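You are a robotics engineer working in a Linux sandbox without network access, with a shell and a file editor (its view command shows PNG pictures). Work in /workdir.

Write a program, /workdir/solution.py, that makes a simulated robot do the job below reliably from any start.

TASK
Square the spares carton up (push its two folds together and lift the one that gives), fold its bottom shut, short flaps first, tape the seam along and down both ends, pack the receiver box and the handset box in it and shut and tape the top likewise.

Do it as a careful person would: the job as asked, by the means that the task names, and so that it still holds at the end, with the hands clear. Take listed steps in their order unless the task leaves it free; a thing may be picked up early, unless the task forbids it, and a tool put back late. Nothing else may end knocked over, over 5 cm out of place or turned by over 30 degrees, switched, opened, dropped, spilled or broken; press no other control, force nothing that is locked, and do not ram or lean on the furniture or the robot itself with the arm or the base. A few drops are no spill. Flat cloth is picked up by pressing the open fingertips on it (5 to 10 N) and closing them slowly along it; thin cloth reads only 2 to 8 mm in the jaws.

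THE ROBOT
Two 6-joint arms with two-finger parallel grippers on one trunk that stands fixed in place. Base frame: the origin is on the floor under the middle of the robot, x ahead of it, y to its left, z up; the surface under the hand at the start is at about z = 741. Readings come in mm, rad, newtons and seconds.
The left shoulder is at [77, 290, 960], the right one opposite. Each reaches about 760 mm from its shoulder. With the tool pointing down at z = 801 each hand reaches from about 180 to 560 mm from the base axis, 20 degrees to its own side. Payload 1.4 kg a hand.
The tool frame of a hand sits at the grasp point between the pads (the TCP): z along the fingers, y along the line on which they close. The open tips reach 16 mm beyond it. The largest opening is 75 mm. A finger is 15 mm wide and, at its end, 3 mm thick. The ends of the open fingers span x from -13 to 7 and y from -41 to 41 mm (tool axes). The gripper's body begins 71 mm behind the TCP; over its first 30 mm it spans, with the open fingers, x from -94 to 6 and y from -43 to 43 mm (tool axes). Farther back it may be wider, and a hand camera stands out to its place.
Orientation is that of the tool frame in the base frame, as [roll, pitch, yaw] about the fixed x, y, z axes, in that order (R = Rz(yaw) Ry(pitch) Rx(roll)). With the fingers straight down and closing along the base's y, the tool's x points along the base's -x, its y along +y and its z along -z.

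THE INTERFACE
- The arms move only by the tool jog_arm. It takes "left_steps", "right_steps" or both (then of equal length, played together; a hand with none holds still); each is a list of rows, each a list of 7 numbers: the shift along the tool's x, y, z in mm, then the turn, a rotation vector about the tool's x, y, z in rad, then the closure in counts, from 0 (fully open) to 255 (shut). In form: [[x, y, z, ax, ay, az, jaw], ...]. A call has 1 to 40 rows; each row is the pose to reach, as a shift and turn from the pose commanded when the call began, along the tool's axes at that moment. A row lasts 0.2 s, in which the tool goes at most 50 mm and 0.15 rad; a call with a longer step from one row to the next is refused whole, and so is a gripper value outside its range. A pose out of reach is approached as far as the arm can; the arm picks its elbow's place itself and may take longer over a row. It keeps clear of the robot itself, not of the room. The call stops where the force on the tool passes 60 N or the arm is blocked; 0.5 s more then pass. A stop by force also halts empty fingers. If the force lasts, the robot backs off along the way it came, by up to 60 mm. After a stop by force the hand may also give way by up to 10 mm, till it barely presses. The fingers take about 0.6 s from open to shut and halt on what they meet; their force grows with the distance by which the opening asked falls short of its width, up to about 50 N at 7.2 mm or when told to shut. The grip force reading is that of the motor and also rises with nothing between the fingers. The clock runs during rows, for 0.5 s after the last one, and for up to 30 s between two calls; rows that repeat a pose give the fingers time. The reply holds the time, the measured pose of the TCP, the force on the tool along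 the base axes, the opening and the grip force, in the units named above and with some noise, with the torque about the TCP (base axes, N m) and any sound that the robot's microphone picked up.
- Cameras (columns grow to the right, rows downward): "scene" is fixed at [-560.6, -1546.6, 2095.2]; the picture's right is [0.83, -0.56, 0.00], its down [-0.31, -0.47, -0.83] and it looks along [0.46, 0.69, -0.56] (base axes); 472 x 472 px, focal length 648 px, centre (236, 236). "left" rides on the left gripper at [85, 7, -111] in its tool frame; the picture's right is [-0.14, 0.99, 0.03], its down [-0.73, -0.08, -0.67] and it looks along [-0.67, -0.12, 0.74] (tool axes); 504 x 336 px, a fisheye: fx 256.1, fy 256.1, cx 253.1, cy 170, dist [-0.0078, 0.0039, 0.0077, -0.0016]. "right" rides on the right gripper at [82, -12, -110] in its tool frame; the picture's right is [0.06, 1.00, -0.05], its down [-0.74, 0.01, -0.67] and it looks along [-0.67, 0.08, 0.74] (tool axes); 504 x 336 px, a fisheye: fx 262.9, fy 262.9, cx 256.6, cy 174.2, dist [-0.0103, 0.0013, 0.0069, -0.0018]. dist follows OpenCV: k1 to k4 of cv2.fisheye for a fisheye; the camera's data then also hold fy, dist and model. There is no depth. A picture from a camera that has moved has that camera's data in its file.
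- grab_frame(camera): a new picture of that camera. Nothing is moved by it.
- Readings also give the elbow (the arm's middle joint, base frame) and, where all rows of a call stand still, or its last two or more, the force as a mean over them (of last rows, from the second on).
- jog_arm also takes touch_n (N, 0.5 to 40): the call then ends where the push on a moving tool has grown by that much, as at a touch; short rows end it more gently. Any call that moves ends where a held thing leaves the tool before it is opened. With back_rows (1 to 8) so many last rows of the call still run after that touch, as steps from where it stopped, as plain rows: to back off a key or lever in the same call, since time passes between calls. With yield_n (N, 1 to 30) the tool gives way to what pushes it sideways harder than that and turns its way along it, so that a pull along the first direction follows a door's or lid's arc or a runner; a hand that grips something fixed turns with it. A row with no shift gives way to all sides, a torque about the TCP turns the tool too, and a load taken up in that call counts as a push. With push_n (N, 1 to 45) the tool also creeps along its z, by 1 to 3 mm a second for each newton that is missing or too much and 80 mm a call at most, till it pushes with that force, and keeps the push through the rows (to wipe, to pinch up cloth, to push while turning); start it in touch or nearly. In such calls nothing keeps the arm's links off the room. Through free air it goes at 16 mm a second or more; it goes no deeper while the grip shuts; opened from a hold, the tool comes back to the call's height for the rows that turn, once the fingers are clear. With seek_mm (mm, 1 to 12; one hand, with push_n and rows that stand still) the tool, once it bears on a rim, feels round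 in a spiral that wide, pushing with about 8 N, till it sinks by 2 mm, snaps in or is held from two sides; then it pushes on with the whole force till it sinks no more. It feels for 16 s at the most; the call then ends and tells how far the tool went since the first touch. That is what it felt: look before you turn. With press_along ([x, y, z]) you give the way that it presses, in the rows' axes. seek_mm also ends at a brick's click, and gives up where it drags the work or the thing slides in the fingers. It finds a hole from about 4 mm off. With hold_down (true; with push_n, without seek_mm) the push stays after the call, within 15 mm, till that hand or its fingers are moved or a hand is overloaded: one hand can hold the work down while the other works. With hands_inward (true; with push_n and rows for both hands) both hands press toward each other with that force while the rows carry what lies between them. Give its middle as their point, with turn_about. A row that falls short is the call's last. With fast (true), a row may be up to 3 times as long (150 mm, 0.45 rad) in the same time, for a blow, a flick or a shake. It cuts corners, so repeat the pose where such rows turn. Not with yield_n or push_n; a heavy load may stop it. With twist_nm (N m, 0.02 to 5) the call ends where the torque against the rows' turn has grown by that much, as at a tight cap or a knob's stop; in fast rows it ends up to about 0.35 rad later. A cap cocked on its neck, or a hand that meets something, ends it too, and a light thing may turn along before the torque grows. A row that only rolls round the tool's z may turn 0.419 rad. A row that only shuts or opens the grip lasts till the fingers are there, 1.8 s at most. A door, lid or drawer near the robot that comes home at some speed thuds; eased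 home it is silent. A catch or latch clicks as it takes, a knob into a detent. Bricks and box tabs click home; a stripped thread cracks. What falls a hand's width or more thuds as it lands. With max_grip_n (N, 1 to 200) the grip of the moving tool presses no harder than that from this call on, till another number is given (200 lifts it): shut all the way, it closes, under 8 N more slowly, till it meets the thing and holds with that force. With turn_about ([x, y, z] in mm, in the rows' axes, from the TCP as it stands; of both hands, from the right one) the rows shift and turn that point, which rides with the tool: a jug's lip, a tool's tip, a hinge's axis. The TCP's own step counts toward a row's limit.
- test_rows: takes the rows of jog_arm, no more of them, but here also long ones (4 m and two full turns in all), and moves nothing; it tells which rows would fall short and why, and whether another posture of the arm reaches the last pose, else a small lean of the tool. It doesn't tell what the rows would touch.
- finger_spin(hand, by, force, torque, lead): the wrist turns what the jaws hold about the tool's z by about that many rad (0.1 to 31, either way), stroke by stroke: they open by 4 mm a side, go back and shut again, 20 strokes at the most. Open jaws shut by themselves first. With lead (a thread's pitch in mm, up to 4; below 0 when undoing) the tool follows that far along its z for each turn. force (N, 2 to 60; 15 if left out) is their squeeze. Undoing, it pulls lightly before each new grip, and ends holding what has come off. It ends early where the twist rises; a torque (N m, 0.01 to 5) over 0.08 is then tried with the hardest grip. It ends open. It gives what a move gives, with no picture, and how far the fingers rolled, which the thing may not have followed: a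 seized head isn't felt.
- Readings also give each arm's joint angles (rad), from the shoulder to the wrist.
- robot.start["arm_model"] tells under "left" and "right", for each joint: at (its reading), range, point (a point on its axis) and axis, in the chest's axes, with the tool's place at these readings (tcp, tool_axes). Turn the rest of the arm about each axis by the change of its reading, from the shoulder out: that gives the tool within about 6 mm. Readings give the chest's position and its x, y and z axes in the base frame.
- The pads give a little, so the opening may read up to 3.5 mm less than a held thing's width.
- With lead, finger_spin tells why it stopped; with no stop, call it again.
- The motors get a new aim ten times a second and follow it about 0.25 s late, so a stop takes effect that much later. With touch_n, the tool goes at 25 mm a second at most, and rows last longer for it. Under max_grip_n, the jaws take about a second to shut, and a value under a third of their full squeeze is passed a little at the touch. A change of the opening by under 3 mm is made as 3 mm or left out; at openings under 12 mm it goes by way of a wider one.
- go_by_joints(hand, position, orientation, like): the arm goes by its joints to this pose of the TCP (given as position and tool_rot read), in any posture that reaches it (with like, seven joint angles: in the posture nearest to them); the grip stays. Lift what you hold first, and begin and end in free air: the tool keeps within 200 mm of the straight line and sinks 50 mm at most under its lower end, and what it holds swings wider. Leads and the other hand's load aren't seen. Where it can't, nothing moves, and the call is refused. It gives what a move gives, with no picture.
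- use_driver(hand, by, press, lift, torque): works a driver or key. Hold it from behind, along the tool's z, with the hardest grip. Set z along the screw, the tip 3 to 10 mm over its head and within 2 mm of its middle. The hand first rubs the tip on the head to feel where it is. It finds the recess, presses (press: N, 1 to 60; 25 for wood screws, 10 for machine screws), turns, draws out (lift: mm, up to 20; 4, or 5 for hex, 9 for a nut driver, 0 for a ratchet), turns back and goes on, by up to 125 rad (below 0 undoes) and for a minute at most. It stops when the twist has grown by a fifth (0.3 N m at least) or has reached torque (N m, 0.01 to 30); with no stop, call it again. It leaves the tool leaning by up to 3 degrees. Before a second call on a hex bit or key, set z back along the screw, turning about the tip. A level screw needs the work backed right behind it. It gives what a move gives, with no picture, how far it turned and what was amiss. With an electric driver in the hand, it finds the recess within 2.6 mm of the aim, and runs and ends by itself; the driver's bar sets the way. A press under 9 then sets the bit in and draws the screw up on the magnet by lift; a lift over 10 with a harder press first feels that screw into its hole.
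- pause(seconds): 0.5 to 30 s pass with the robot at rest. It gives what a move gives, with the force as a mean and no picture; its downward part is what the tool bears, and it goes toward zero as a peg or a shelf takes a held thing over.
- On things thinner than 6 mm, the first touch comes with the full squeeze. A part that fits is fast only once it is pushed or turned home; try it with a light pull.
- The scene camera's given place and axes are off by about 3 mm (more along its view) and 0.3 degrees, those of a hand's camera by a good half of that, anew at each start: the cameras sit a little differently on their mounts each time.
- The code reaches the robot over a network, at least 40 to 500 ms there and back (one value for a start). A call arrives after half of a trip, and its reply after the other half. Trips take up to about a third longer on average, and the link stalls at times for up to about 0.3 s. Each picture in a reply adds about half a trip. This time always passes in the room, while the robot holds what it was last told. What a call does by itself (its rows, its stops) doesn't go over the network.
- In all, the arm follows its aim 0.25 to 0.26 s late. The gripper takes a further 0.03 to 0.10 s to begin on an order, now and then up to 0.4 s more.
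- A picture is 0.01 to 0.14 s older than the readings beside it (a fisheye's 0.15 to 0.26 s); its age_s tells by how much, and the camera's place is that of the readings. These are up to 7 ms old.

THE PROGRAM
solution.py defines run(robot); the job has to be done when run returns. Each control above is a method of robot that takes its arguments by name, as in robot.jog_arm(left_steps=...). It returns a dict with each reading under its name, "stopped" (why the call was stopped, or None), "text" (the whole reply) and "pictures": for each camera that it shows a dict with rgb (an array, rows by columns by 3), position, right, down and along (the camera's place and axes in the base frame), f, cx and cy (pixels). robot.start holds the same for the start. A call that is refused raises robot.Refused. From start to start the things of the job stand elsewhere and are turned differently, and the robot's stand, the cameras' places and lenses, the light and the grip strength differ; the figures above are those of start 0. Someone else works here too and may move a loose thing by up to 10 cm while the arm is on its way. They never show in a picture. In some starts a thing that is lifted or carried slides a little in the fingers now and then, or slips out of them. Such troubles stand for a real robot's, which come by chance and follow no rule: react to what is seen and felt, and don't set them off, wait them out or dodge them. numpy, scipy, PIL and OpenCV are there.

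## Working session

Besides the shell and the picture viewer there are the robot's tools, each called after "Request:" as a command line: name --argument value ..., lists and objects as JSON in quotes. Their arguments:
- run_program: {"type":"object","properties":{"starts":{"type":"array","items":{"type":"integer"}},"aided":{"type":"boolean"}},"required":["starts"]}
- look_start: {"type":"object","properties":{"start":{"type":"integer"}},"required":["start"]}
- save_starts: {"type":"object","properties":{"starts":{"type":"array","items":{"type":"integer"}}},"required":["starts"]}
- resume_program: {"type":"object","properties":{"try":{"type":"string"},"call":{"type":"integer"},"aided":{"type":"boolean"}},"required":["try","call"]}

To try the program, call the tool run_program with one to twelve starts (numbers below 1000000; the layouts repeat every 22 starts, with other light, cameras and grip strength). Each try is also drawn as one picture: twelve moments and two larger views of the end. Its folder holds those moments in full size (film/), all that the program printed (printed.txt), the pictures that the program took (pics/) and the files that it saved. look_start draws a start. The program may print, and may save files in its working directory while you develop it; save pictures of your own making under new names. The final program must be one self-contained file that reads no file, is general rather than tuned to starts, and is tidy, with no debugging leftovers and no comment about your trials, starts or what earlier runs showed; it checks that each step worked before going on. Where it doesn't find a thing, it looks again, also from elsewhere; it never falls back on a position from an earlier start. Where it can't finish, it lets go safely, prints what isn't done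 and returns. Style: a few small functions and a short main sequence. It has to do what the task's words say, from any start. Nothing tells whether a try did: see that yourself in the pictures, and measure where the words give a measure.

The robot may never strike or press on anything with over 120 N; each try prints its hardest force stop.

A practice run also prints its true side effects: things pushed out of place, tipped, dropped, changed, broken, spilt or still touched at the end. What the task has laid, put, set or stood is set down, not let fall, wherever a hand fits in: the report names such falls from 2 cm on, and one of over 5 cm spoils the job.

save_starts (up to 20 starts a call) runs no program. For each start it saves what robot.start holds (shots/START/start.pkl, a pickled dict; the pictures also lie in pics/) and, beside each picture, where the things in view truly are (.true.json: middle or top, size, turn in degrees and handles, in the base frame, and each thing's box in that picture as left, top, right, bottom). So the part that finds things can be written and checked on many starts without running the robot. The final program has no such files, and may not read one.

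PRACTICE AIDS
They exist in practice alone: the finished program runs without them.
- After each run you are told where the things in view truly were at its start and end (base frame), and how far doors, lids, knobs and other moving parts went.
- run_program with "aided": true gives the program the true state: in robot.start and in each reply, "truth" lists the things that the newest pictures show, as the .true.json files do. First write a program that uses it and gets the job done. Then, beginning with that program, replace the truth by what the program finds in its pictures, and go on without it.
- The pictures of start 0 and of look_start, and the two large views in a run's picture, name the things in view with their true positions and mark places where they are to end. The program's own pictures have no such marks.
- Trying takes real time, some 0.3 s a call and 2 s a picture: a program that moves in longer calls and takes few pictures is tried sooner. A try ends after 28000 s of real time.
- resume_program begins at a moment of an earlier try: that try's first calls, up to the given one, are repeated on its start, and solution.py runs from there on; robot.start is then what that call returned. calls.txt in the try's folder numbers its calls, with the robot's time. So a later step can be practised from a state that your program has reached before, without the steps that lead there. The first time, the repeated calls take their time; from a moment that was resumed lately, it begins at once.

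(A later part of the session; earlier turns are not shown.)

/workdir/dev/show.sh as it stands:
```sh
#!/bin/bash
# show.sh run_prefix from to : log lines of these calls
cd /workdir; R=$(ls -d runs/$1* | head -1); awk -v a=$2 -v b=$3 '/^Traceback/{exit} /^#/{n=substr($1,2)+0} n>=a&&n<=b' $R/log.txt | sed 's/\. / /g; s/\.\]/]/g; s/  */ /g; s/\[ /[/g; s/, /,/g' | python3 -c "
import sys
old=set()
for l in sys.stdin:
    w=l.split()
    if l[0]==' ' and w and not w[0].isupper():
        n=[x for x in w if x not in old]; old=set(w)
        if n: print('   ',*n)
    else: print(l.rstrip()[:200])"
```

```bash
cd /workdir && cat dev/see.py dev/find.py
```

```text
class View:
    """A picture of a hand's camera, and where it was taken from."""

    def __init__(self, hand):
        picture = hand.rig.robot.grab_frame(camera=hand.side)["pictures"][hand.side]
        p, R = hand.reading()
        self.side, self.joints, self.rgb = hand.side, hand.joints_now() - hand.zero, picture["rgb"]
        self.place = R.T @ (picture["position"] - p)
        self.axes = R.T @ np.c_[picture["right"], picture["down"], picture["along"]]
        self.focal, self.centre = np.array([picture["f"], picture["fy"]]), np.array([picture["cx"], picture["cy"]]) - 0.5
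        self.lens = np.r_[picture["dist"][::-1], 1]
        self.correct(hand)

    @property
    def grid(self):
        return np.dstack(np.indices(self.rgb.shape[:2])[::-1])

    def correct(self, hand):
        p, R = forward(hand.shoulder, self.joints + hand.zero)
        self.p, self.R = p + R @ (self.place + hand.mount[:3]), R @ spin(np.radians(hand.mount[3:])) @ self.axes

    def pixels(self, points):
        d = (points - self.p) @ self.R
        across = np.linalg.norm(d[..., :2], axis=-1, keepdims=True) + 1e-9
        angle = np.arctan2(across, d[..., 2:])
        return self.centre + self.focal * d[..., :2] / across * angle * np.polyval(self.lens, np.minimum(angle, 1.4) ** 2)

    def rays(self, pixels):
        """Directions of these pixels in the camera's axes."""
        d = (pixels - self.centre) / self.focal
        angle = radius = np.linalg.norm(d, axis=-1, keepdims=True) + 1e-9
        for _ in range(4):
            angle = radius / np.polyval(self.lens, angle ** 2)
        return np.concatenate([d / radius * np.sin(angle), np.cos(angle)], -1)

    def sample(self, image, points):
        """The values of an image of this view at a grid of points; 0 outside of it."""
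        return cv2.remap(image.astype(np.float32), self.pixels(points).astype(np.float32), None, cv2.INTER_LINEAR)

    def on_fingers(self, pixels):
        """Which of these pixels show the camera's own shut hand."""
        rays = self.rays(pixels) @ self.axes.T
        _, y, z = np.moveaxis(self.place + rays * (15 - self.place[0]) / np.minimum(rays[..., :1], -1e-3), -1, 0)
        return (z < 10) & (abs(y) < np.where(z < -58, 54, 10 - 0.35 * z))


def refine(misfit, start, spread, scales):
    """Robust least squares: small values, of about `spread`, that make the misfits small on ever finer scales."""
    x, firmness = np.array(start, float), np.asarray(spread, float) ** -2
    for scale in scales:
        r = misfit(x)
        J = np.transpose([(misfit(x + 1e-3 * e) - r) / 1e-3 for e in np.eye(len(x))])
        w = (scale + r * r / scale) ** -2
        x = x - np.linalg.solve(J.T * w @ J + np.diag(firmness), J.T @ (w * r) + firmness * x)
    return x


def features(view):
    grey = cv2.createCLAHE(2, (4, 4)).apply(cv2.cvtColor(view.rgb, cv2.COLOR_RGB2GRAY))
    points, looks = cv2.SIFT_create(1500, contrastThreshold=0.02).detectAndCompute(grey, None)
    if not points:
        return np.zeros((0, 3)), np.zeros((0, 128))
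    pixels = np.array([point.pt for point in points]) - 0.25
    free = ~view.on_fingers(pixels)
    return view.rays(pixels)[free], np.sqrt(looks / looks.sum(1, keepdims=True))[free]


def shared_features(views):
    """All features (view number and ray), and the pairs of them that look alike."""
    rays, looks = zip(*map(features, views))
    first, pairs = np.cumsum([0, *map(len, rays)]), []
    for i, j in itertools.combinations(range(len(views)), 2):
        if min(len(rays[i]), len(rays[j])) > 2:
            unlike = 1 - looks[i] @ looks[j].T
            best, two = unlike.argmin(1), np.partition(unlike, 1, axis=1)
            clear = (two[:, 0] < 0.64 * two[:, 1]) & (unlike.argmin(0)[best] == np.arange(len(best)))
            pairs.append([first[i] + np.flatnonzero(clear), first[j] + best[clear]])
    return np.repeat(np.arange(len(views)), np.diff(first)), np.vstack(rays), np.hstack(pairs)


def crossings(starts, rays, spot):
    """For each ray, the point where all rays to its spot meet best."""
    across = np.eye(3) - rays[:, :, None] * rays[:, None]
    A, b = np.zeros((spot.max() + 1, 3, 3)) + 1e-9 * np.eye(3), np.zeros((spot.max() + 1, 3, 1))
    np.add.at(A, spot, across)
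    np.add.at(b, spot, across @ starts[..., None])
    return np.linalg.solve(A, b)[spot, :, 0]


def calibrate(rig, views):
    """Find the joints' zeros and the seats of shoulders and cameras with which the rays to shared spots meet."""
    seen_in, rays, pairs = shared_features(views)
    focal, spread = views[0].focal[0], np.repeat([3, 3, 2, 0.2, 3, 3, 2, 0.2, 3, 0.3], 3)[:-1]

    def cameras(x, which, shift=0):
        for hand, (zero, mount) in zip(rig.hands, x[:24].reshape(2, 2, 6)):
            hand.zero, hand.mount = zero, mount
            hand.shoulder = SHOULDER[hand.side][0] + hand.sign * x[24:27] + shift, turn([*x[27:], 0], hand.sign)
        for view in views:
            view.correct(getattr(rig, view.side))
        return np.array([view.p for view in views])[seen_in[which]], np.array([view.R for view in views])[seen_in[which]]

    def pair_misfit(x):
        (p, q), R = cameras(x, pairs)
        a, b = np.einsum("knab,knb->kna", R, rays[pairs])
        a_side, b_side = np.cross(q - p, a), np.cross(q - p, b)
        return focal * (a_side * b).sum(1) / np.sqrt((a_side ** 2 + b_side ** 2).sum(1))

    def spot_misfit(x):
        p, R = cameras(x, used)
        to_spot = unit(crossings(p, np.einsum("nab,nb->na", R, rays[used]), spot[used]) - p)
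        return focal * (np.einsum("nab,na->nb", R, to_spot) - rays[used]).ravel()

    x = refine(pair_misfit, 0 * spread, np.r_[spread[:24], spread[24:] / 100], np.repeat([20, 8, 3, 1.5], 3))
    pairs = pairs[:, abs(pair_misfit(x)) < 1.5]
    spot = connected_components(coo_matrix((pairs[0] >= 0, tuple(pairs)), (len(rays),) * 2), directed=False)[1]
    used = np.bincount(spot)[spot] > 2
    check(used.sum() > 200, "the hands' pictures do not agree")
    x = refine(spot_misfit, x, spread / 3, [3, 2, 1, 1, 0.5, 0.5, 0.5])
    cameras(x, used)
    # A shift of both arms alike does not show in the pictures: choose it so that readings hold near the work.
    work = [(hand, np.array([430, 100 * hand.sign, 780])) for hand in rig.hands]
    cameras(x, used, np.mean([p - forward(hand.shoulder, hand.true_joints(p, pointing(0)))[0] for hand, p in work], 0))


SETTLING = 5
SURVEY = [(15, 0, 10, 75, 0, 0), (-15, 30, -50, 75, -35, 10), (-5, 30, -30, 75, -60, -75), (-40, -35, 25, 45, 10, -50),
          (-50, -15, 25, 75, 50, 35), (-50, -30, 15, 75, 30, 100), (-25, 15, -40, 75, -10, 100),
          (-20, 40, -50, 75, 15, 60), (40, -35, 15, 45, -40, 100), (35, -30, 60, 0, -70, 75), (35, 15, 55, -60, -45, 80),
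          (-5, 22, 45, -57, -70, -90), (35, -15, 40, 65, -65, 5), (50, 0, 10, 75, 0, 0), (20, 15, -10, 75, 0, 0),
          (-25, 15, -10, 75, 0, 0)]


def posture(hand, joints):
    """The aim that these joint angles give the left hand, or its mirror image for the right."""
    return Aim(*forward(hand.shoulder, np.multiply(joints, [hand.sign, 1, 1, 1, hand.sign, hand.sign])), 0)


def look(rig, postures):
    """The pictures that the empty hands take in these postures."""
    hands, views = [hand for hand in rig.hands if not hand.weight], []
    for joints in postures:
        rig.swing({hand: posture(hand, joints) for hand in hands}, rest=SETTLING)
        views += [View(hand) for hand in hands]
    return views


def survey(rig):
    """Look at the bench from many sides with both hands, and calibrate the arms by these pictures."""
    for hand in rig.hands:
        hand.anchor()
    views = look(rig, SURVEY)
    calibrate(rig, views)
    for hand in rig.hands:
        hand.aim = hand.now()
    return views


CELL = 5
BENCH = np.dstack(np.meshgrid(np.arange(150.0, 900, CELL), np.arange(-950.0, 700, CELL), [0.0], indexing="ij"))


def tints(view):
    """How red, how blue and how bright each pixel is, on a log scale."""
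    red, green, blue = np.log(cv2.GaussianBlur(view.rgb.astype(np.float32), (0, 0), 0.7) + 4).transpose(2, 0, 1)
    return np.dstack([red - green, blue - green, np.maximum(green, np.maximum(red, blue))])


def mosaic(views, image, points):
    """For each of a grid of points, the median of what the views' images show there, if anything."""
    shown = []
    for view in views:
        values = np.atleast_3d(view.sample(image(view), points))
        hidden = (view.sample(~view.on_fingers(view.grid), points) < 0.99) | (unit(points - view.p)[..., 2] > -0.4)
        hidden |= ~values.any(-1)
        shown.append(np.ma.array(values, mask=np.broadcast_to(hidden[..., None], values.shape)))
    return np.ma.median(np.ma.stack(shown), axis=0).filled(np.nan).squeeze()


class Colours:
    """Tells things by their tint against the table's. Each test gives an image from -1 (no) to 1 (yes)."""

    def __init__(self, views, height):
        self.table, self.warmth = {}, {}
        for side in ("left", "right"):
            cells = mosaic([view for view in views if view.side == side], tints, BENCH + height * Z)
            cells = cells[(abs(BENCH[..., 0] - 500) < 140) & (abs(BENCH[..., 1] + 150) < 480) & np.isfinite(cells[..., 0])]
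            warmth = cells[:, 0] - cells[:, 1]
            low = np.percentile(warmth, 30)
            self.table[side] = np.median(cells[warmth < low + 0.15], 0)
            self.warmth[side] = np.median(warmth[warmth > low + 0.3]) - self.table[side] @ [1, -1, 0]

    def of(self, view):
        """Red and blue against the table's, warmth against the card's, and whether it is not the dark robot."""
        red, blue, bright = (tints(view) - self.table[view.side]).transpose(2, 0, 1)
        warm = (red - blue) / self.warmth[view.side]
        return red, blue, warm, (bright > -0.6) | (red < 0.05) | (warm > 0.7) | (warm < -0.4)

    def card(self, view):
        _, _, warm, lit = self.of(view)
        return lit * np.clip(4 * (warm - 0.5), -1, 1)

    def blue(self, view):
        red, blue, _, lit = self.of(view)
        return lit * np.clip(8 * np.minimum(blue - 0.2, blue - red - 0.08), -1, 1)

    def gun(self, view):
        return np.maximum(self.blue(view), self.card(view))

    def box(self, view):
        red, blue, warm, lit = self.of(view)
        return lit * np.clip(np.minimum(20 * (np.maximum(red, blue) - 0.1), 4 * (0.6 - warm)), -1, 1)

    def bare(self, view):
        red, blue, _, lit = self.of(view)
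        return lit * np.clip(20 * (0.09 - np.maximum(abs(red), abs(blue))), -1, 1)


def block(xs, ys, zs):
    return np.array(list(itertools.product(xs, ys, zs)), float)


def disc(x, y, radius, zs):
    return np.array([[x, y, z] + radius * heading(a) for a in range(0, 360, 20) for z in zs])


def placed(solids, x, y, z, yaw):
    return [solid @ turn(Z, -yaw) + [x, y, z] for solid in solids]


def fit(views, colour, shape, guess, spread):
    """The values, within `spread` of `guess`, for which the convex solids of `shape` best cover this colour.

    Also gives how clearly (up to 1) the colour ends at their outline.
    """
    middle, half = np.vstack(shape(*guess)).mean(0), 320
    views = [view for view in views if (abs(view.pixels(middle) - view.centre) < 1.2 * view.centre).all()] or views
    views = sorted(views, key=lambda view: np.linalg.norm(middle - view.p))[:10]
    grid = np.dstack([*np.indices((2 * half, 2 * half))[::-1] - half, np.full((2 * half, 2 * half), half)])
    axes = [tool_axes(middle - view.p, view.R[:, 1]) for view in views]
    images = [view.sample(colour(view), view.p + grid @ R.T) for view, R in zip(views, axes)]

    def covers(x):
        solids = shape(*x)
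        for view, R, image in zip(views, axes, images):
            ahead = [(solid - view.p) @ R for solid in solids]
            corners = [np.int32(16 * half * (1 + d[:, :2] / np.maximum(d[:, 2:], 20))) for d in ahead]
            left, top, wide, high = np.array(cv2.boundingRect(np.vstack(corners))) // 16
            left, top = np.clip([left - 7, top - 7], 0, 2 * half - 1)
            part = image[top:top + high + 16, left:left + wide + 16]
            mask = np.zeros(part.shape, np.uint8)
            for points in corners:
                cv2.fillConvexPoly(mask, cv2.convexHull(points - np.int32([16 * left, 16 * top])), 1, shift=4)
            yield part, mask

    best = differential_evolution(lambda x: -sum((part * mask).sum() for part, mask in covers(x)),
                                  np.c_[np.subtract(guess, spread), np.add(guess, spread)], x0=guess,
                                  popsize=10, maxiter=80, tol=0, atol=2, polish=False, seed=0).x
    votes = []
    for part, mask in covers(best):
        depth = cv2.distanceTransform(mask, cv2.DIST_L2, 3) - cv2.distanceTransform(1 - mask, cv2.DIST_L2, 3)
        votes += list((part * np.sign(depth))[abs(abs(depth) - 4.5) < 2])
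    return best, np.sum(votes) / (np.abs(votes).sum() + 200)


def footprint(solids, yaw, margin=0):
    """The cells round their origin that lie within this margin of the solids."""
    beside = np.ones((121, 121), np.uint8)
    for solid in placed(solids, 0, 0, 0, yaw):
        cv2.fillConvexPoly(beside, cv2.convexHull(np.int32(solid[:, 1::-1] / CELL + 60.5)), 0)
    return np.float32(cv2.distanceTransform(beside, cv2.DIST_L2, 3) <= margin / CELL)


def cuboid(length, width, height):
    return [block((-length / 2, length / 2), (-width / 2, width / 2), (0, height))]


class Thing:
    """Something on the table: convex solids of a named colour, the rest of it, and their origin and heading.

    What can be carried has a point to grip it by, the force for that grip and a weight.
    """

    def __init__(self, rig, name, colour, solids, force=12, weight=1.7):
        self.rig, self.name, self.colour, self.solids, self.rest = rig, name, colour, solids, []
        self.p, self.yaw, self.clarity, self.grip, self.force, self.weight = 0 * Z, 0, 0, 24 * Z, force, weight

    @property
    def across(self):
        return np.ptp(self.solids[0][:, 1])

    @property
    def spot(self):
        return np.array([*self.p[:2], self.yaw])

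    def is_at(self, spot, mm=30, deg=10):
        return np.linalg.norm(self.p[:2] - spot[:2]) < mm and abs(wrap(self.yaw - spot[2])) < deg

    def at(self, x=0, y=0, z=0):
        return self.p + turn(Z, self.yaw) @ [x, y, z]

    def put_at(self, spot):
        self.p, self.yaw = np.array([*spot[:2], self.rig.table]), spot[2]

    def covers(self, margin):
        """The cells of the bench within this margin of the thing."""
        origin = np.float32(abs(BENCH - self.p + 1e-6)[..., :2].max(-1) < CELL / 2)
        return cv2.filter2D(origin, -1, footprint(self.solids + self.rest, self.yaw + 180, margin), borderType=0) > 0.5

    def shows(self, view):
        """The test of its colour, undecided where the other things are and, for the low things, off the table."""
        image = np.float32(getattr(self.rig.colours, self.colour)(view))
        if self is not self.rig.carton:
            rays = view.rays(view.grid) @ view.R.T
            points = view.p + rays * (self.rig.table - view.p[2]) / np.minimum(rays[..., 2:], -0.01)
            image *= cv2.remap(self.rig.top, np.float32((points - BENCH[0, 0])[..., 1::-1] / CELL), None, cv2.INTER_LINEAR)
        for other in set(self.rig.things) - {self}:
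            for solid in placed(other.solids + other.rest, *other.p, other.yaw):
                if solid[:, 2].max() > self.rig.table + 20 and (unit(solid - view.p) @ view.R[:, 2] > 0.2).all():
                    cv2.fillConvexPoly(image, cv2.convexHull(np.int32(view.pixels(solid))), 0)
        return image

    def search(self, views):
        """Put it roughly where its colour has its outline and the rest of it is brown."""
        points = BENCH + (self.rig.table + 0.7 * np.vstack(self.solids)[:, 2].max()) * Z
        cells = np.nan_to_num([mosaic(views, image, points) for image in (self.shows, self.rig.colours.card)])
        for other in set(self.rig.things) - {self}:
            cells[:, other.covers(5)] = 0
        own, brown = cells.clip(0) * self.rig.free

        def score(yaw):
            near, far = (footprint(self.solids + self.rest, yaw, margin) for margin in (25, 45))
            return (cv2.filter2D(own, -1, footprint(self.solids, yaw)) + cv2.filter2D(brown, -1, footprint(self.rest, yaw)) / 3
                    - cv2.filter2D(own, -1, far - near))

        scores = np.array([score(yaw) for yaw in range(0, 360, 5)])
        step, row, column = np.unravel_index(scores.argmax(), scores.shape)
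        self.p, self.yaw = BENCH[row, column] + self.rig.table * Z, wrap(5 * step)

    def locate(self, views, within=(30, 30, 15), shape=None, sizes=(), spread=()):
        """Fit its place and heading, and the sizes of `shape`, to the views. Gives the sizes, or None if unclear."""
        shape = shape or (lambda: self.solids)
        spot = self.spot
        for _ in range(3):
            found, self.clarity = fit(views, self.shows, lambda *x: placed(shape(*x[3:]), *x[:2], self.rig.table, x[2]),
                                      [*spot, *sizes], [*within, *spread])
            if self.clarity < 0.5:
                break
            if (abs(found[:3] - spot) < 0.93 * np.array(within)).all():
                self.solids = shape(*found[3:])
                self.put_at(found)
                return list(found[3:])
            spot = found[:3]
        return None


BOX, BOX_SPREAD = (126, 46, 40), (28, 20, 20)
HANDLE, HUB = block((-154, -26), (-28, -6), (12, 46)), disc(36, 8.5, 35.5, (52, 55))
ROLL_AND_NOSE = [disc(36, 8.5, 54, (0, 58)), block((20, 153), (-62, -20), (0, 58))]
ROLLER, GUN_GRIP = np.array([142, -51, 29]), (-50, -17, 26)
# For each roll about the handle in which the gun can rest: how far its nose points up, how much farther back it is
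# to be gripped because of its side plate, and the height of that grip.
GUN_RESTS = {0: (0, 0, 26), 90: (7, 20, 22), 180: (4, 16, 25), 270: (21, 20, 40)}


class Gun(Thing):
    def __init__(self, rig):
        super().__init__(rig, "tape gun", "blue", [], force=200, weight=4)
        self.lay(0)

    def lay(self, roll):
        """Take it to rest rolled about its handle by this angle. Only unrolled does it show its whole hub."""
        nose_up, back, height = GUN_RESTS[roll]
        self.roll, self.R, self.grip = roll, turn(Y, -nose_up) @ turn(X, roll), np.array([*GUN_GRIP[:2], height])
        self.solids, self.rest = ([(solid - GUN_GRIP + back * X) @ self.R.T + self.grip for solid in solids]
                                  for solids in ([HANDLE] if roll else [HANDLE, HUB], ROLL_AND_NOSE))


def table_top(rig, views):
    """Which cells of the bench lie on the table (1, else 0), and which of them are bare all round."""
    bare = np.uint8(mosaic(views, rig.colours.bare, BENCH + rig.table * Z) > 0)
    patches, _ = cv2.findContours(cv2.erode(bare, np.ones((3, 3))), cv2.RETR_EXTERNAL, cv2.CHAIN_APPROX_SIMPLE)
    top = cv2.fillConvexPoly(np.float32(0 * bare), cv2.convexHull(max(patches, key=cv2.contourArea)), 1)
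    return top, cv2.erode(bare, np.ones((9, 9))) > 0


def measure(rig, thing, views):
    """Whether the views show the thing clearly. A box, which may lie on any long face, is sized anew."""
    size = (cuboid, BOX, BOX_SPREAD) if thing in rig.boxes else ()
    return thing.locate(views, (30, 30, 20), *size) is not None


def find_gun(rig, views):
    """Find the gun by its handle, and the side on which it rests by where its tape roll is."""
    gun, fits = rig.gun, []
    for roll in GUN_RESTS:
        gun.lay(roll)
        gun.search(views)
        measure(rig, gun, views)
        _, clarity = fit(views, rig.colours.gun, lambda *x: placed([gun.solids[0], gun.rest[0]], *x), [*gun.p, gun.yaw], [3] * 4)
        fits.append((clarity + gun.clarity / 2, roll, *gun.spot))
        if clarity > 0.75:
            break
    _, roll, *spot = max(fits)
    gun.lay(roll)
    gun.put_at(spot)


def find_things(rig):
    """Find the table, the carton, the tape gun and the boxes."""
    views, rig.table = survey(rig), 741
    rig.colours = Colours(views, rig.table)
    rig.top = rig.free = table_top(rig, views)[0]
    rig.things = carton, rig.gun, *rig.boxes = [Thing(rig, "carton", "card", cuboid(340, 241, 9)), Gun(rig),
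                                                *(Thing(rig, "box", "box", cuboid(*BOX)) for _ in range(2))]
    rig.carton = carton
    carton.search(views)
    rig.table = fit(views, rig.colours.card, lambda *x: placed(carton.solids, *x), [*carton.p, carton.yaw], [20, 20, 20, 8])[0][2]
    rig.top, bare = table_top(rig, views)
    for thing in rig.things:
        thing.search(views)
    for thing in rig.things + rig.boxes:
        check(measure(rig, thing, views), f"the {thing.name} is not to be seen")
        thing.home = thing.spot
        bare |= thing.covers(90)
    rig.free = rig.top * bare
    # The slits between the upper flaps lie nearer to the fold that stays down.
    across = np.r_[-115:-55:3, 55:115:3]
    points = np.array([[carton.at(along, y, 9) for y in across] for along in np.r_[-40:-20, 20:40]])
    near, far = np.nanmean(mosaic(views, tints, points)[..., 2], axis=1).reshape(2, -1).min(1)
    carton.yaw = wrap(carton.yaw + 180 * (far < near))
    rig.boxes.sort(key=lambda box: np.nanmean(mosaic(views, tints, BENCH[box.covers(0)][None] + box.at(z=30) * Z) @ [0, -2, 1]))
    rig.boxes[0].name, rig.boxes[1].name = "receiver box", "handset box"
```

```bash
cd /workdir && ls -d runs/*start{6,28,50,72,94,116,138} 2>/dev/null; for r in $(ls -d runs/*start{50,72,94,116} | tail -6); do echo "== $r"; grep -n -m1 -A14 " carry .*" $r/printed.txt >/dev/null; awk '/SEEN tape gun/{c++} c>=2 && c<=3' $r/printed.txt | head -16 | cut -c1-200; done; cat dev/t51.py; cat dev/lib.py
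```

```text
runs/079_start6
runs/082_start6
runs/084_start6
runs/085_start28
runs/086_start28
runs/087_start28
runs/088_start28
runs/089_start6
runs/091_start50
runs/094_start50
runs/094_start72
runs/097_start94
runs/099_start116
runs/107_start138
== runs/091_start50
== runs/094_start50
== runs/094_start72
== runs/097_start94
== runs/099_start116
exec(open('/workdir/dev/lib.py').read())
from multiprocessing import Pool
rig=rig_at('106_start113',551); gun=rig.gun; h=rig.right
if not os.path.exists('/workdir/v/homes.pk'):
    H={}
    for d in sorted(glob.glob('/workdir/runs/09[4-8]_*')+glob.glob('/workdir/runs/10[056]_*'))[::-1]:
        l=int(d.split('start')[1])%22
        if l not in H:
            try: H[l]=rig_at(os.path.basename(d),90,{}).gun.home
            except Exception as e: pass
    pickle.dump(H,open('/workdir/v/homes.pk','wb'))
H=pickle.load(open('/workdir/v/homes.pk','rb'))
def desc(pair,spot):
    if not all(pair): return None
    a=pair[0]; z=a.R[:,2]@turn(Z,spot[2]); return round(np.degrees(np.arctan2(z[1],-z[2]))),round(np.degrees(np.arcsin(z[0])))
def plan(spot):
    spot=np.array(spot,float); w=within_reach(h,gun,spot); d=np.linalg.norm(w-spot); drag=ok=True
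    if d>20:
        pair=grips(h,gun,(spot,w),DRAG_TILT); drag=desc(pair,spot)
        if drag: R=max(pair,key=lambda a:a.R[2,2]).R; ok=min(h.room(a.shifted(4*Z,R=R)) for a in pair)>3
    return round(d),drag,ok,desc(grips(h,gun,(w,np.array(GUN_SPOT,float))),w)
P=Pool(2)
for l,r in zip(sorted(H),P.map(plan,[H[l] for l in sorted(H)])): print(l,H[l].round(),*[x for x in r if x is not True and x is not np.True_],end=' | ')
print()
for x,y in ((560,-330),(620,-330),(680,-300),(740,-330),(500,-560),(600,-500),(520,-680)):
    print(x,y,''.join('%4s'%(r[0] if all(r[1:]) else 'D' if not r[1] else 'e' if not r[2] else 'L') for r in P.map(plan,[(x,y,yaw) for yaw in range(-180,180,20)])))
"""all parts as one module, for offline tests"""
import os,sys,pickle,glob,time
for _p in open('/workdir/dev/PARTS').read().split(): exec(compile(open('/workdir/dev/'+_p).read(),'/workdir/dev/'+_p,'exec'))
np.set_printoptions(precision=1,suppress=True,linewidth=220)
def save(f,rgb): cv2.imwrite(f,np.ascontiguousarray(rgb[...,::-1]))
def sheet(I,cols,f='/workdir/v/a.png'):
    I=[np.dstack([i]*3) if i.ndim==2 else i for i in I]; I=I+[0*I[0]]*(-len(I)%cols); save(f,np.vstack([np.hstack(I[i:i+cols]) for i in range(0,len(I),cols)]).astype(np.uint8))
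class _U(pickle.Unpickler):
    def persistent_load(s, n): return globals()[n]
def kept(f): return _U(open(glob.glob(f if f[0]=='/' else '/workdir/runs/'+f)[0],'rb')).load()
import io
def rundir(run): return sorted(glob.glob(f'/workdir/runs/{run}*'))[0]
def rig_at(run,n,_c={}):
    d=rundir(run)
    if d not in _c: _c[d]=pickle.load(open(d+'/states.pkl','rb'))
    return _U(io.BytesIO(_c[d][n])).load()
def views_of(run):
    """{call: View} with .T (truth so far) and .rig"""
    d=rundir(run); out={}; T={}; files={s:[f for f in sorted(glob.glob(f'{d}/pics/*_{s}.png'),key=lambda f:int(f.split('/')[-1].split('_')[0]))] for s in('left','right')}
    rec=pickle.load(open(d+'/rec.pkl','rb'))
    for s in files: k=sum(s in p for *_,p in rec); files[s]=files[s][len(files[s])-k:]
    for n,name,r,p in rec:
        T={**T,**{t['name']:t for t in r.get('truth',[])}}
        for s in files:
            if s in p:
                p[s]['rgb']=cv2.imread(files[s].pop(0))[...,::-1].copy(); rig=rig_at(run,n)
                rig.robot=type('F',(),dict(grab_frame=lambda self,camera:dict(pictures=p)))(); v=out[n]=View(getattr(rig,s)); v.T=T; rig.robot=None; v.rig=rig
    return out
def surveyed(run,n=None):
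    """calibrated survey views, truth, rig"""
    V=views_of(run); vs=list(V.values())[:2*len(SURVEY)]; rig=rig_at(run,n or list(V)[2*len(SURVEY)-1]+1)
    for v in vs: v.correct(getattr(rig,v.side))
    return vs,vs[-1].T,rig
```

```bash
cd /workdir && python3 dev/pic.py 107_start138 98 103 2>&1 | tail -3; cat dev/pic.py; ls runs/107_start138 runs/107_start138/film; cat dev/geo.py
```

```text
[98, 103] ['119_right.png', '125_right.png']
"""pic.py run call...: sheet of the pictures taken at these calls"""
import sys,glob,cv2,numpy as np
def pics(run):
    d=sorted(glob.glob(f'/workdir/runs/{run}*'))[0]
    calls=[int(l.split()[0]) for l in open(d+'/calls.txt') if l.split()[-1]=='grab_frame']
    F=sorted(glob.glob(d+'/pics/*.png'),key=lambda f:int(f.split('/')[-1].split('_')[0]))
    return dict(zip(calls,F[-len(calls):]))
if __name__=='__main__':
    P=pics(sys.argv[1]); K=[min(P,key=lambda k:abs(k-int(n))) for n in sys.argv[2:]]; print(K,[P[k].split('/')[-1] for k in K])
    I=[cv2.resize(cv2.imread(P[k]),(504,336)) for k in K]; I+=[0*I[0]]*(-len(I)%3)
    cv2.imwrite('/workdir/v/a.png',np.vstack([np.hstack(I[i:i+3]) for i in range(0,len(I),3)]))
runs/107_start138:
calls.txt
fault.txt
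film
film.png
fit_053.png
fit_062.png
fit_065.png
fit_074.png
fit_077.png
fit_086.png
fit_089.png
fit_095.png
fit_098.png
fit_103.png
log.txt
pics
printed.txt
rec.pkl
solution.py
states.pkl

runs/107_start138/film:
00_0s.png
01_33s.png
02_104s.png
03_138s.png
04_176s.png
05_250s.png
06_313s.png
07_416s.png
08_504s.png
09_623s.png
10_807s.png
11_853s.png
"""Square up the spares carton, shut and tape its bottom, pack two boxes in it, and shut and tape its top.

The parts, in order: geometry, the arms, the cameras, finding things, carrying them, and the steps of the job.
Lengths are in mm, angles in degrees and forces in N.
"""
import contextlib
import itertools

import cv2
import numpy as np
from scipy.optimize import differential_evolution
from scipy.sparse import coo_matrix
from scipy.sparse.csgraph import connected_components
from scipy.spatial.transform import Rotation

X, Y, Z = np.eye(3)


def unit(v):
    return np.asarray(v, float) / np.linalg.norm(v, axis=-1, keepdims=True)


def heading(deg):
    return np.array([np.cos(np.radians(deg)), np.sin(np.radians(deg)), 0.0])


def bearing(v):
    return np.degrees(np.arctan2(v[1], v[0]))


def wrap(deg, period=360):
    return (deg + period / 2) % period - period / 2


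def spin(vector):
    """Rotation matrix of a rotation vector (rad)."""
    angle = np.linalg.norm(vector)
    x, y, z = np.asarray(vector) / max(angle, 1e-12)
    k = np.array([[0, -z, y], [z, 0, -x], [-y, x, 0]])
    return np.eye(3) + np.sin(angle) * k + (1 - np.cos(angle)) * k @ k


def turn(axis, deg):
    return spin(np.radians(deg) * np.asarray(axis))


def rotvec(matrix):
    return Rotation.from_matrix(matrix).as_rotvec()


def tool_axes(fingers, closing):
    """Tool orientation with z along `fingers` and y as near to `closing` as can be."""
    z = unit(fingers)
    x = unit(np.cross(closing, z))
    return np.c_[x, np.cross(z, x), z]


def pointing(yaw, pitch=0, roll=0):
    """Fingers raised by `pitch` from straight down toward `yaw`, then rolled about themselves."""
    return turn(Z, yaw) @ turn(Y, -pitch) @ np.diag([-1.0, 1, -1]) @ turn(Z, roll)


SHOULDER = {"left": (np.array([60.0, 300, 960]), np.eye(3)), "right": (np.array([60.0, -300, 960]), np.eye(3))}
UPPER_ARM, FOREARM, WRIST_LINK = np.array([0, 0, 264.0]), np.array([245.0, 0, 60]), 74.0
WRIST_IN_TOOL = np.array([-44.0, 0, -166.3])
TOOL_ON_FLANGE = np.array([[0, 0, 1.0], [0, 1, 0], [-1, 0, 0]])
JOINT_LIMITS = np.array([[-140, 140], [-88, 118], [-70, 85], [-88, 88], [-88, 88], [-118, 118]])
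JOINT_AXES = (Z, Y, Y, Y, Z, X)
JOINT_STIFFNESS = np.array([80e3, 80e3, 80e3, 10e3, 10e3, 10e3])
JOINT_LAG = np.array([0.22, 0.55, 0.5, 0.45, 0.4, 0.3])
JOINT_PLAY = np.array([0.19, 0.03, 0.01, 0.01, 0.04, 0.02])
JOINT_BENDING = 0.07
ROW_LIMITS = 48, 0.14
HAND_BULGES, TRUNK_EDGE = np.array([[85, 0, -111], [-110, 0, -150]]), np.array([170, np.inf, 925])
JOINT_SAG, HAND_MIDDLE = np.array([0, 1.5, 0.42, 0.45, 1.0, 0.35]), np.array([-30.0, 0, -100])


def links(shoulder, joints):
    """Origins and orientations of the six links at these joint angles (deg)."""
    offsets = (0 * X, 20 * X, UPPER_ARM, FOREARM, WRIST_LINK * X, 0 * X)
    (p, R), out = shoulder, []
    for offset, axis, angle in zip(offsets, JOINT_AXES, joints):
        p, R = p + R @ offset, R @ turn(axis, angle)
        out.append((p, R))
    return out


def forward(shoulder, joints):
    p, R = links(shoulder, joints)[-1]
    R = R @ TOOL_ON_FLANGE
    return p - R @ WRIST_IN_TOOL, R


def inverse(shoulder, p, R):
    """Joint angles (deg) for a tool pose, and by how much (mm) it is out of reach."""
    wrist = (p + R @ WRIST_IN_TOOL - shoulder[0]) @ shoulder[1]
    swing = bearing(wrist)
    M = turn(Z, -swing) @ shoulder[1].T @ R @ TOOL_ON_FLANGE.T
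    pitch = np.arctan2(-M[2, 0], M[0, 0])
    yaw, roll = np.arcsin(np.clip(M[1, 0], -1, 1)), np.arctan2(-M[1, 2], M[1, 1])
    out = np.hypot(*wrist[:2]) - 20 - WRIST_LINK * np.cos(pitch)
    up = wrist[2] + WRIST_LINK * np.sin(pitch)
    a, b, c = UPPER_ARM[2], np.linalg.norm(FOREARM), np.hypot(out, up)
    bend = np.arccos(np.clip((c * c - a * a - b * b) / (2 * a * b), -1, 1))
    lift = np.arctan2(out, up) - np.arctan2(b * np.sin(bend), a + b * np.cos(bend))
    elbow = bend - np.arctan2(FOREARM[0], FOREARM[2])
    return np.r_[swing, np.degrees([lift, elbow, pitch - lift - elbow, yaw, roll])], max(0, c - a - b)
```

```bash
cd /workdir && for r in 091_start50 094_start50 094_start72 097_start94; do echo "== $r"; awk '/SEEN tape gun/{c++} c>=2 && c<=3' runs/$r/log.txt | head -14 | cut -c1-170; done; time python3 dev/t51.py
```

```text
== 091_start50
   SEEN tape gun [ 605.5 -667.8] 74.4 err [-33.5  -1.8] -2.6 clarity 0.85
#99 take 269 R [ 533. -717.  840.] e [-1  2 -5] w55
#100 take 272 R [ 608. -721.  765.] e [-3 -4  5] w55 f [ 3 -1 -2]
         rec[638, 352, 752]y3t0 han[479, 330, 749]y3t0 blu[643, -666, 762]y77t0
#101 take 274 R [ 608. -721.  765.] e [-3 -5  5] w40 f [ 3 -1 -2]
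         rec[638, 352, 752]y3t0 han[479, 330, 749]y3t0 blu[647, -665, 762]y77t0
#102 carry 279 R [ 444. -603.  765.] e [ 5 -4 10] w40
         rec[638, 352, 752]y3t0 han[479, 330, 749]y3t0 blu[486, -557, 764]y78t2
#103 release 281 R [ 444. -603.  765.] e [ 3 -2  6] w54
         rec[638, 352, 752]y3t0 han[479, 330, 749]y3t0 blu[487, -557, 762]y78t0
#104 release 285 R [ 339. -638.  852.] e [-2  0  0] w54 f [ 2 -2 -1]
   SEEN tape gun [ 462.2 -552.2] 76.1 err [-24.8   4.8] -1.9 clarity 0.92
#106 carry 287 L [ 313.  395. 1052.] e [-1  0  1] w0
#107 take 296 R [ 440. -574.  906.] e [-1  0  2] w75
== 094_start50
   SEEN tape gun [ 604.  -667.7] 74.4 err [-35.   -1.7] -2.6 clarity 0.79
#99 take 270 R [ 529. -717.  835.] e [-1  2 -5] w53
#100 take 273 R [ 607. -720.  765.] e [-2 -3  5] w53 f [ 3 -1 -2]
         rec[638, 352, 752]y2t0 han[479, 335, 749]y2t0 blu[643, -666, 762]y78t0
#101 take 275 R [ 607. -720.  765.] e [-2 -3  3] w40
         rec[638, 352, 752]y2t0 han[479, 335, 749]y2t0 blu[646, -666, 762]y78t0
#102 carry 280 R [ 442. -601.  765.] e [ 4 -3  9] w40
         rec[638, 352, 752]y2t0 han[479, 335, 749]y2t0 blu[482, -556, 764]y79t2
#103 release 282 R [ 442. -601.  765.] e [ 1 -1  6] w54 f [ 2 -1 -3]
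         rec[638, 352, 752]y2t0 han[479, 335, 749]y2t0 blu[482, -556, 762]y79t0
#104 release 285 R [ 334. -636.  846.] e [-3  1 -2] w54 f [ 2 -2 -1]
         rec[638, 352, 752]y2t0 han[479, 335, 749]y2t0 blu[482, -556, 762]y78t0
   SEEN tape gun [ 455.9 -550. ] 77.9 err [-26.1   6. ] -0.1 clarity 0.89
#106 carry 288 L [ 312.  395. 1051.] e [0 0 1] w0
== 094_start72
   SEEN tape gun [ 609.8 -666.7] 75.0 err [-29.2  -0.7] -2.0 clarity 0.69
#99 take 257 R [ 535. -717.  831.] e [ 0  1 -3] w55
#100 take 260 R [ 613. -719.  762.] e [-4 -8  9] w55 f [ 5 -2 -3]
         rec[644, 350, 752]y2t0 han[483, 345, 749]y3t0 blu[643, -666, 762]y77t0
#101 take 262 R [ 613. -719.  762.] e [-6 -8  6] w40 f [ 5 -2 -3]
         rec[644, 350, 752]y2t0 han[483, 345, 749]y3t0 blu[647, -666, 763]y78t1
#102 carry 266 R [ 445. -602.  762.] e [ 7 -8 16] w40
         rec[644, 350, 752]y2t0 han[483, 345, 749]y3t0 blu[486, -557, 767]y79t5
#103 release 268 R [ 445. -602.  762.] e [ 2 -3  8] w54 f [ 2 -1 -3]
         rec[644, 350, 752]y2t0 han[483, 345, 749]y3t0 blu[487, -559, 762]y79t0
#104 release 272 R [ 337. -638.  843.] e [-1  1 -3] w54
   SEEN tape gun [ 464.4 -552.3] 77.1 err [-22.6   6.7] -1.9 clarity 0.73
#106 carry 274 L [ 313.  395. 1053.] e [-1  1  0] w0
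#107 take 282 R [ 441. -573.  903.] e [0 0 2] w75
== 097_start94
   SEEN tape gun [ 610.8 -671.6] 75.1 err [-28.2  -5.6] -1.9 clarity 0.87
   SEEN handset box [631.7 131.3] -4.8 err [ 7.7 -0.7] -2.8 clarity 0.94
   SIZES [143.3  55.7  28.5]
   SEEN receiver box [612.5 -35.3] 71.4 err [ 0.5 -2.3] -2.6 clarity 0.96
   SIZES [122.4  56.4  35.3]
#113 carry 228 R [ 314. -344. 1051.] e [-3  0  1] w0
#114 take 233 L [537. 139. 874.] e [0 0 0] w75
   SEEN handset box [628.9 131.2] -4.3 err [ 4.9 -0.8] -2.3 clarity 0.93
#116 take 235 L [584. 135. 868.] e [-1  1  2] w75
#117 take 238 L [629. 131. 765.] e [0 1 3] w75
#118 take 241 L [629. 131. 765.] e [-2  2 -2] w52
         spa[492, -257, 735]y-92t0 rec[612, -33, 752]y74t0 han[623, 131, 749]y-2t0
#119 carry 243 L [629. 131. 835.] e [ 6  0 11] w52 f [ 1  0 -2]
         spa[492, -257, 735]y-92t0 rec[612, -33, 752]y74t0 han[634, 128, 831]y-2t2
0 [ 475. -514.   58.] 0 (0, 10) | 1 [ 638. -448.  -25.] 0 (0, 20) | 2 [ 503. -521.   33.] 0 (0, 10) | 3 [ 578. -674.  -17.] 0 (0, 40) | 4 [ 538. -497.   18.] 0 (0, 10) | 5 [ 640. -656.  -19.] 0 (-8, 40) | 6 [ 611. -675.   75.] 150 (-56, 10) (-12, 10) | 7 [ 582. -571.   43.] 60 (-16, 10) (-4, 10) | 8 [ 555. -581.   40.] 60 (-12, 10) (0, 10) | 9 [ 592. -473.  -15.] 0 (0, 10) | 10 [ 529. -633.   48.] 60 (-20, 10) (-8, 10) | 11 [ 594. -518.  -10.] 0 (0, 20) | 12 [ 529. -532.   56.] 0 (-8, 10) | 13 [ 442. -621.   31.] 0 (0, 10) | 14 [ 502. -545.   49.] 0 (0, 10) | 15 [ 528. -563.    7.] 0 (0, 10) | 16 [ 575. -512.   46.] 0 (-8, 10) | 17 [ 487. -539.   76.] 0 (-4, 10) | 18 [ 549. -538.   61.] 60 (-12, 10) (0, 10) | 19 [ 507. -360.    3.] 0 (0, 10) | 20 [ 657. -393.   22.] 0 (0, 30) | 21 [ 441. -600.   50.] 0 (0, 10) | 
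560 -330    D  60   0   0   0   0   0   0   0   0   0   0   0   0   0   0  60   e
620 -330    D   D  90  60   0   0   0   0   0   0   0   0   0  60  60 180   L   D
680 -300    D   D 180  90  90  60   0   0   0   0   0   0  60 180 150 300   L   D
740 -330    D   D 240 180 180 120  60   0   0   0  60  60 210 240 300   D   L   L
500 -560   60   0   0   0   0   0   0   0   0   0   0   0   0   0  60  60   D   D
600 -500    D  90  60  60   0   0   0   0   0   0   0   0  60  60 120 150   D   D
520 -680  120  90  60  60   0   0   0   0   0   0   0  90  90  90 150   D   D   D
real	0m8.607s
user	0m13.565s
sys	0m0.362s
```

View /workdir/v/a.png

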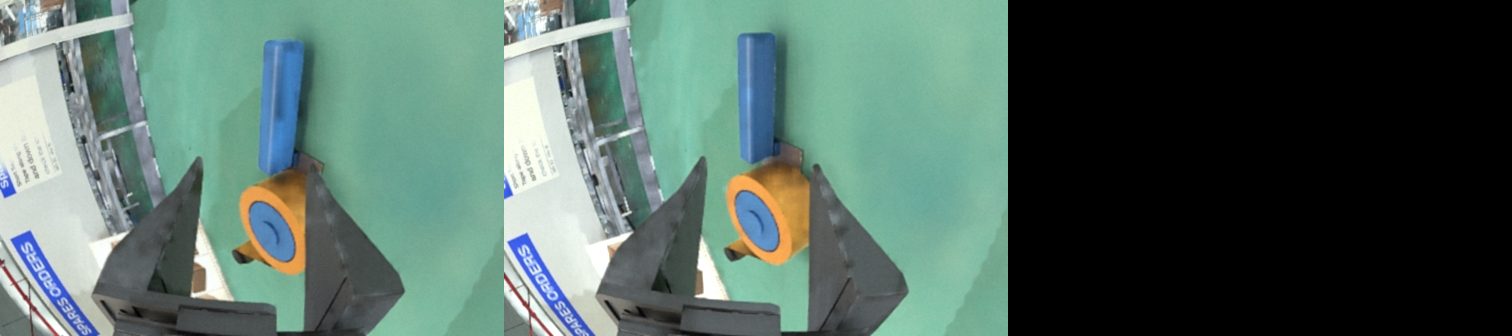

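```bash
cd /workdir && dev/show.sh 107_start141 424 440 | cut -c1-200; echo ...; dev/show.sh 107_start141 484 510 | cut -c1-200; echo ...;  dev/show.sh 107_start141 551 566 | cut -c1-200; echo ...; dev/show.sh 107_start141 603 614 | cut -c1-200
```

```text
#426 carry 1240 L [320 367 1048] e [3 -2 1] w0
#427 take 1246 R [406 -636 901] e [0 -1 1] w75
    spa[509,-35,795]y-37t90 rec[459,-130,766]y-37t0 han[500,-71,763]y144t0 blu[468,-554,771]y47t0
 SEEN tape gun [470.4 -552.6] 47.5 err [2.4 1.4] 0.5 clarity 0.95
#429 take 1248 R [439 -612 881] e [3 -3 4] w75
#430 take 1251 R [449 -601 768] e [0 1 4] w75
#431 take 1253 R [449 -601 768] e [0 -1 4] w22
    blu[471,-552,771]y47t0
#432 carry 1255 R [449 -601 838] e [-1 1 -2] w22
    blu[469,-551,835]y47t0
#433 put 1258 R [539 -477 838] e [-5 -29 13] w0 f [0 2 -3] TEXT stopped in row 10 (right hand): the held thing left the tool; the commanded pose is now the measured one
    bT=90 fT=90 rT=90 rW=87 blu[565,-595,770]y18t176
#434 anchor 1260
    blu[564,-594,770]y18t174
#435 anchor 1260
    blu[564,-595,770]y18t175
PRINT Trouble: a move was stopped.
WHERE move_gun:carry(rig,right,gun,within_reach(right,gun,spot)) carry:put(rig,hand,aims()[1]) put:rig.swing({hand: aim.shifted(70 * Z,width=0)}) swing:self.move(paths,speed,rest)
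    blu[564,-594,770]y18t174
#437 let_go 1262 L [323 364 1049] e [0 1 0] w20
    blu[564,-596,770]y17t176
#438 let_go 1264 L [313 361 1077] e [-1 2 0] w20
    blu[564,-595,770]y17t176
#439 let_go 1265 R [535 -506 852] e [3 0 -1] w20
#440 let_go 1268 R [528 -505 1012] e [0 1 3] w20
    blu[563,-594,770]y17t176
...
#486 look_round 1354 L [311 365 984] e [-1 3 1] w0 R [310 -365 988] e [1 1 -2] w0
    bT=90 fT=90 lT=90 lW=87 rT=90 rW=87 spa[509,-35,795]y-37t90 blu[552,-575,770]y13t174
    blu[553,-576,770]y13t176
    blu[552,-575,770]y13t174
 SEEN tape gun [540 -525] 20.0 err [-12 50] 7.0 clarity 0.45
 SEEN tape gun [534.1 -557.6] 18.1 err [-17.9 17.4] 5.1 clarity 0.68
 SEEN tape gun [540.7 -561.3] 16.1 err [-11.3 13.7] 3.1 clarity 0.72
 SEEN tape gun [517 -539.6] 33.6 err [-35 35.4] 20.6 clarity 0.59
 ROLL 180 [540.7 -561.3 16.1]
#489 take 1383 R [434 -604 901] e [1 0 0] w75
    blu[549,-571,770]y12t176
    blu[549,-570,770]y12t176
 SEEN tape gun [530 -537.6] 12.5 err [-19 32.4] 0.5 clarity 0.87
#491 take 1385 R [470 -568 880] e [2 0 3] w75
    bT=90 rT=90 rW=87
#492 take 1388 R [485 -565 767] e [-1 -6 15] w75 f [1 0 -5]
    blu[549,-571,770]y12t175
#493 take 1390 R [470 -568 880] e [-2 0 -2] w75
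    bT=90 blu[549,-569,770]y12t176
#494 take 1392 R [426 -578 903] e [0 1 -3] w75
    blu[548,-568,770]y12t176
    blu[548,-566,770]y12t174
 SEEN tape gun [529.6 -535.8] 11.8 err [-18.4 30.2] -0.2 clarity 0.88
#496 take 1395 R [467 -559 880] e [3 -2 2] w75
    bT=90 rT=90 rW=87
#497 take 1397 R [483 -556 767] e [-2 -4 15] w75 f [2 0 -5]
    blu[548,-569,770]y12t175
#498 take 1400 R [467 -559 880] e [-2 -2 -3] w75
    blu[548,-567,770]y12t176
#499 take 1402 R [425 -575 903] e [1 -1 -2] w75
 SEEN tape gun [529.7 -536.3] 11.9 err [-18.3 30.7] -0.1 clarity 0.87
#501 take 1404 R [470 -573 880] e [-1 -1 0] w75
    rT=90 rW=87
#502 take 1407 R [486 -570 767] e [-1 0 -1] w75
#503 take 1409 R [486 -570 767] e [1 -1 0] w54
    blu[548,-565,770]y11t174
PRINT Trouble: the tape gun is not in the fingers.
WHERE move_gun:roll_gun(rig) roll_gun:take(rig,right,gun,lambda: reachable_grips(right,gun,gu take:check(-10 < hand.width() - thing.across < 22,f"the {thing.n
#505 let_go 1411 L [309 368 984] e [-2 2 0] w20
#506 let_go 1412 L [307 368 1014] e [-1 2 -1] w20
#507 let_go 1414 R [486 -571 766] e [1 -1 0] w55
    blu[548,-566,770]y11t175
#508 let_go 1418 R [481 -572 1012] e [-8 5 -15] w55 f [1 0 4]
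    blu[504,-567,988]y4t139
#509 look_round 1423 L [376 157 995] e [1 0 -2] w0 R [375 -157 1001] e [-7 -3 -14] w54 f [0 0 7]
    bT=90 fT=90 lT=90 lW=87 rT=90 rW=87 blu[397,-151,989]y24t134
...
#551 look_round 1498 L [486 87 1118] e [1 -1 -4] w0 R [483 -87 1126] e [-5 -5 -25] w54 f [0 0 5]
    bT=90 fT=90 lT=90 lW=87 rT=90 rW=87 spa[509,-35,795]y-37t90 blu[501,-86,1115]y47t155
#554 look_round 1503 L [311 365 984] e [0 0 1] w0 R [310 -365 988] e [-7 1 -9] w54 f [1 0 7]
    blu[328,-377,977]y-16t130
 SEEN tape gun [595 -145] -140.0 err [267 232] 56.0 clarity 0.10
 SEEN tape gun [640 -175] -160.0 err [312 202] 36.0 clarity 0.11
 SEEN tape gun [620 -215] 170.0 err [292 162] 6.0 clarity 0.07
 SEEN tape gun [630 -150] -145.0 err [302 227] 51.0 clarity 0.17
 ROLL 270 [630 -150 -145]
#557 carry 1529 L [320 367 1048] e [-1 0 0] w0
PRINT Trouble: the tape gun is out of reach.
WHERE move_gun:carry(rig,right,gun,within_reach(right,gun,gun.spot),d carry:take(rig,hand,thing,lambda: aims()[0]) take:aim = straddle(rig,hand,thing,grip) straddle:rig.swing({hand: looking_at(hand,gr
#559 let_go 1531 L [319 367 1048] e [-1 0 1] w20
#560 let_go 1533 L [309 365 1076] e [-1 1 0] w20
#561 let_go 1534 R [303 -364 979] e [-1 -1 -1] w54 TEXT heard: thud
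    blu[281,-395,814]y-8t88
#562 let_go 1536 R [301 -363 1012] e [1 -1 -3] w54
#563 look_round 1540 L [376 157 995] e [1 -1 0] w0 R [375 -157 1001] e [1 2 0] w0
#566 look_round 1545 L [387 416 995] e [4 -2 0] w0 R [387 -416 1001] e [1 -2 1] w0
    blu[281,-395,814]y-7t88
...
#605 look_round 1615 L [486 87 1118] e [1 1 -1] w0 R [483 -87 1126] e [-1 0 0] w0
#608 look_round 1620 L [311 365 984] e [0 -2 -1] w0 R [310 -365 988] e [-4 1 -3] w0 f [0 0 2]
    bT=90 fT=90 lT=90 lW=87 rT=90 rW=87 spa[509,-35,795]y-37t90 blu[280,-395,814]y-7t88
 SEEN tape gun [335 -425] 20.0 err [55 -30] 27.0 clarity 0.24
 SEEN tape gun [345 -385] -20.0 err [65 10] -13.0 clarity 0.18
 SEEN tape gun [370 -490] 90.0 err [90 -95] -83.0 clarity 0.17
 SEEN tape gun [325 -400] -5.0 err [45 -5] 2.0 clarity 0.22
 ROLL 90 [345 -385 -20]
#611 take 1650 R [236 -363 900] e [0 0 1] w75
 SEEN tape gun [345 -385] -20.0 err [65 10] -13.0 clarity -0.02
PRINT Trouble: the tape gun is not where it was.
WHERE move_gun:roll_gun(rig) roll_gun:take(rig,right,gun,lambda: reachable_grips(right,gun,gu take:aim = straddle(rig,hand,thing,grip) straddle:check(in_sight(hand,thing,(30,30,15)),f"the {thing.name
#614 let_go 1652 L [311 363 983] e [0 0 0] w20
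```

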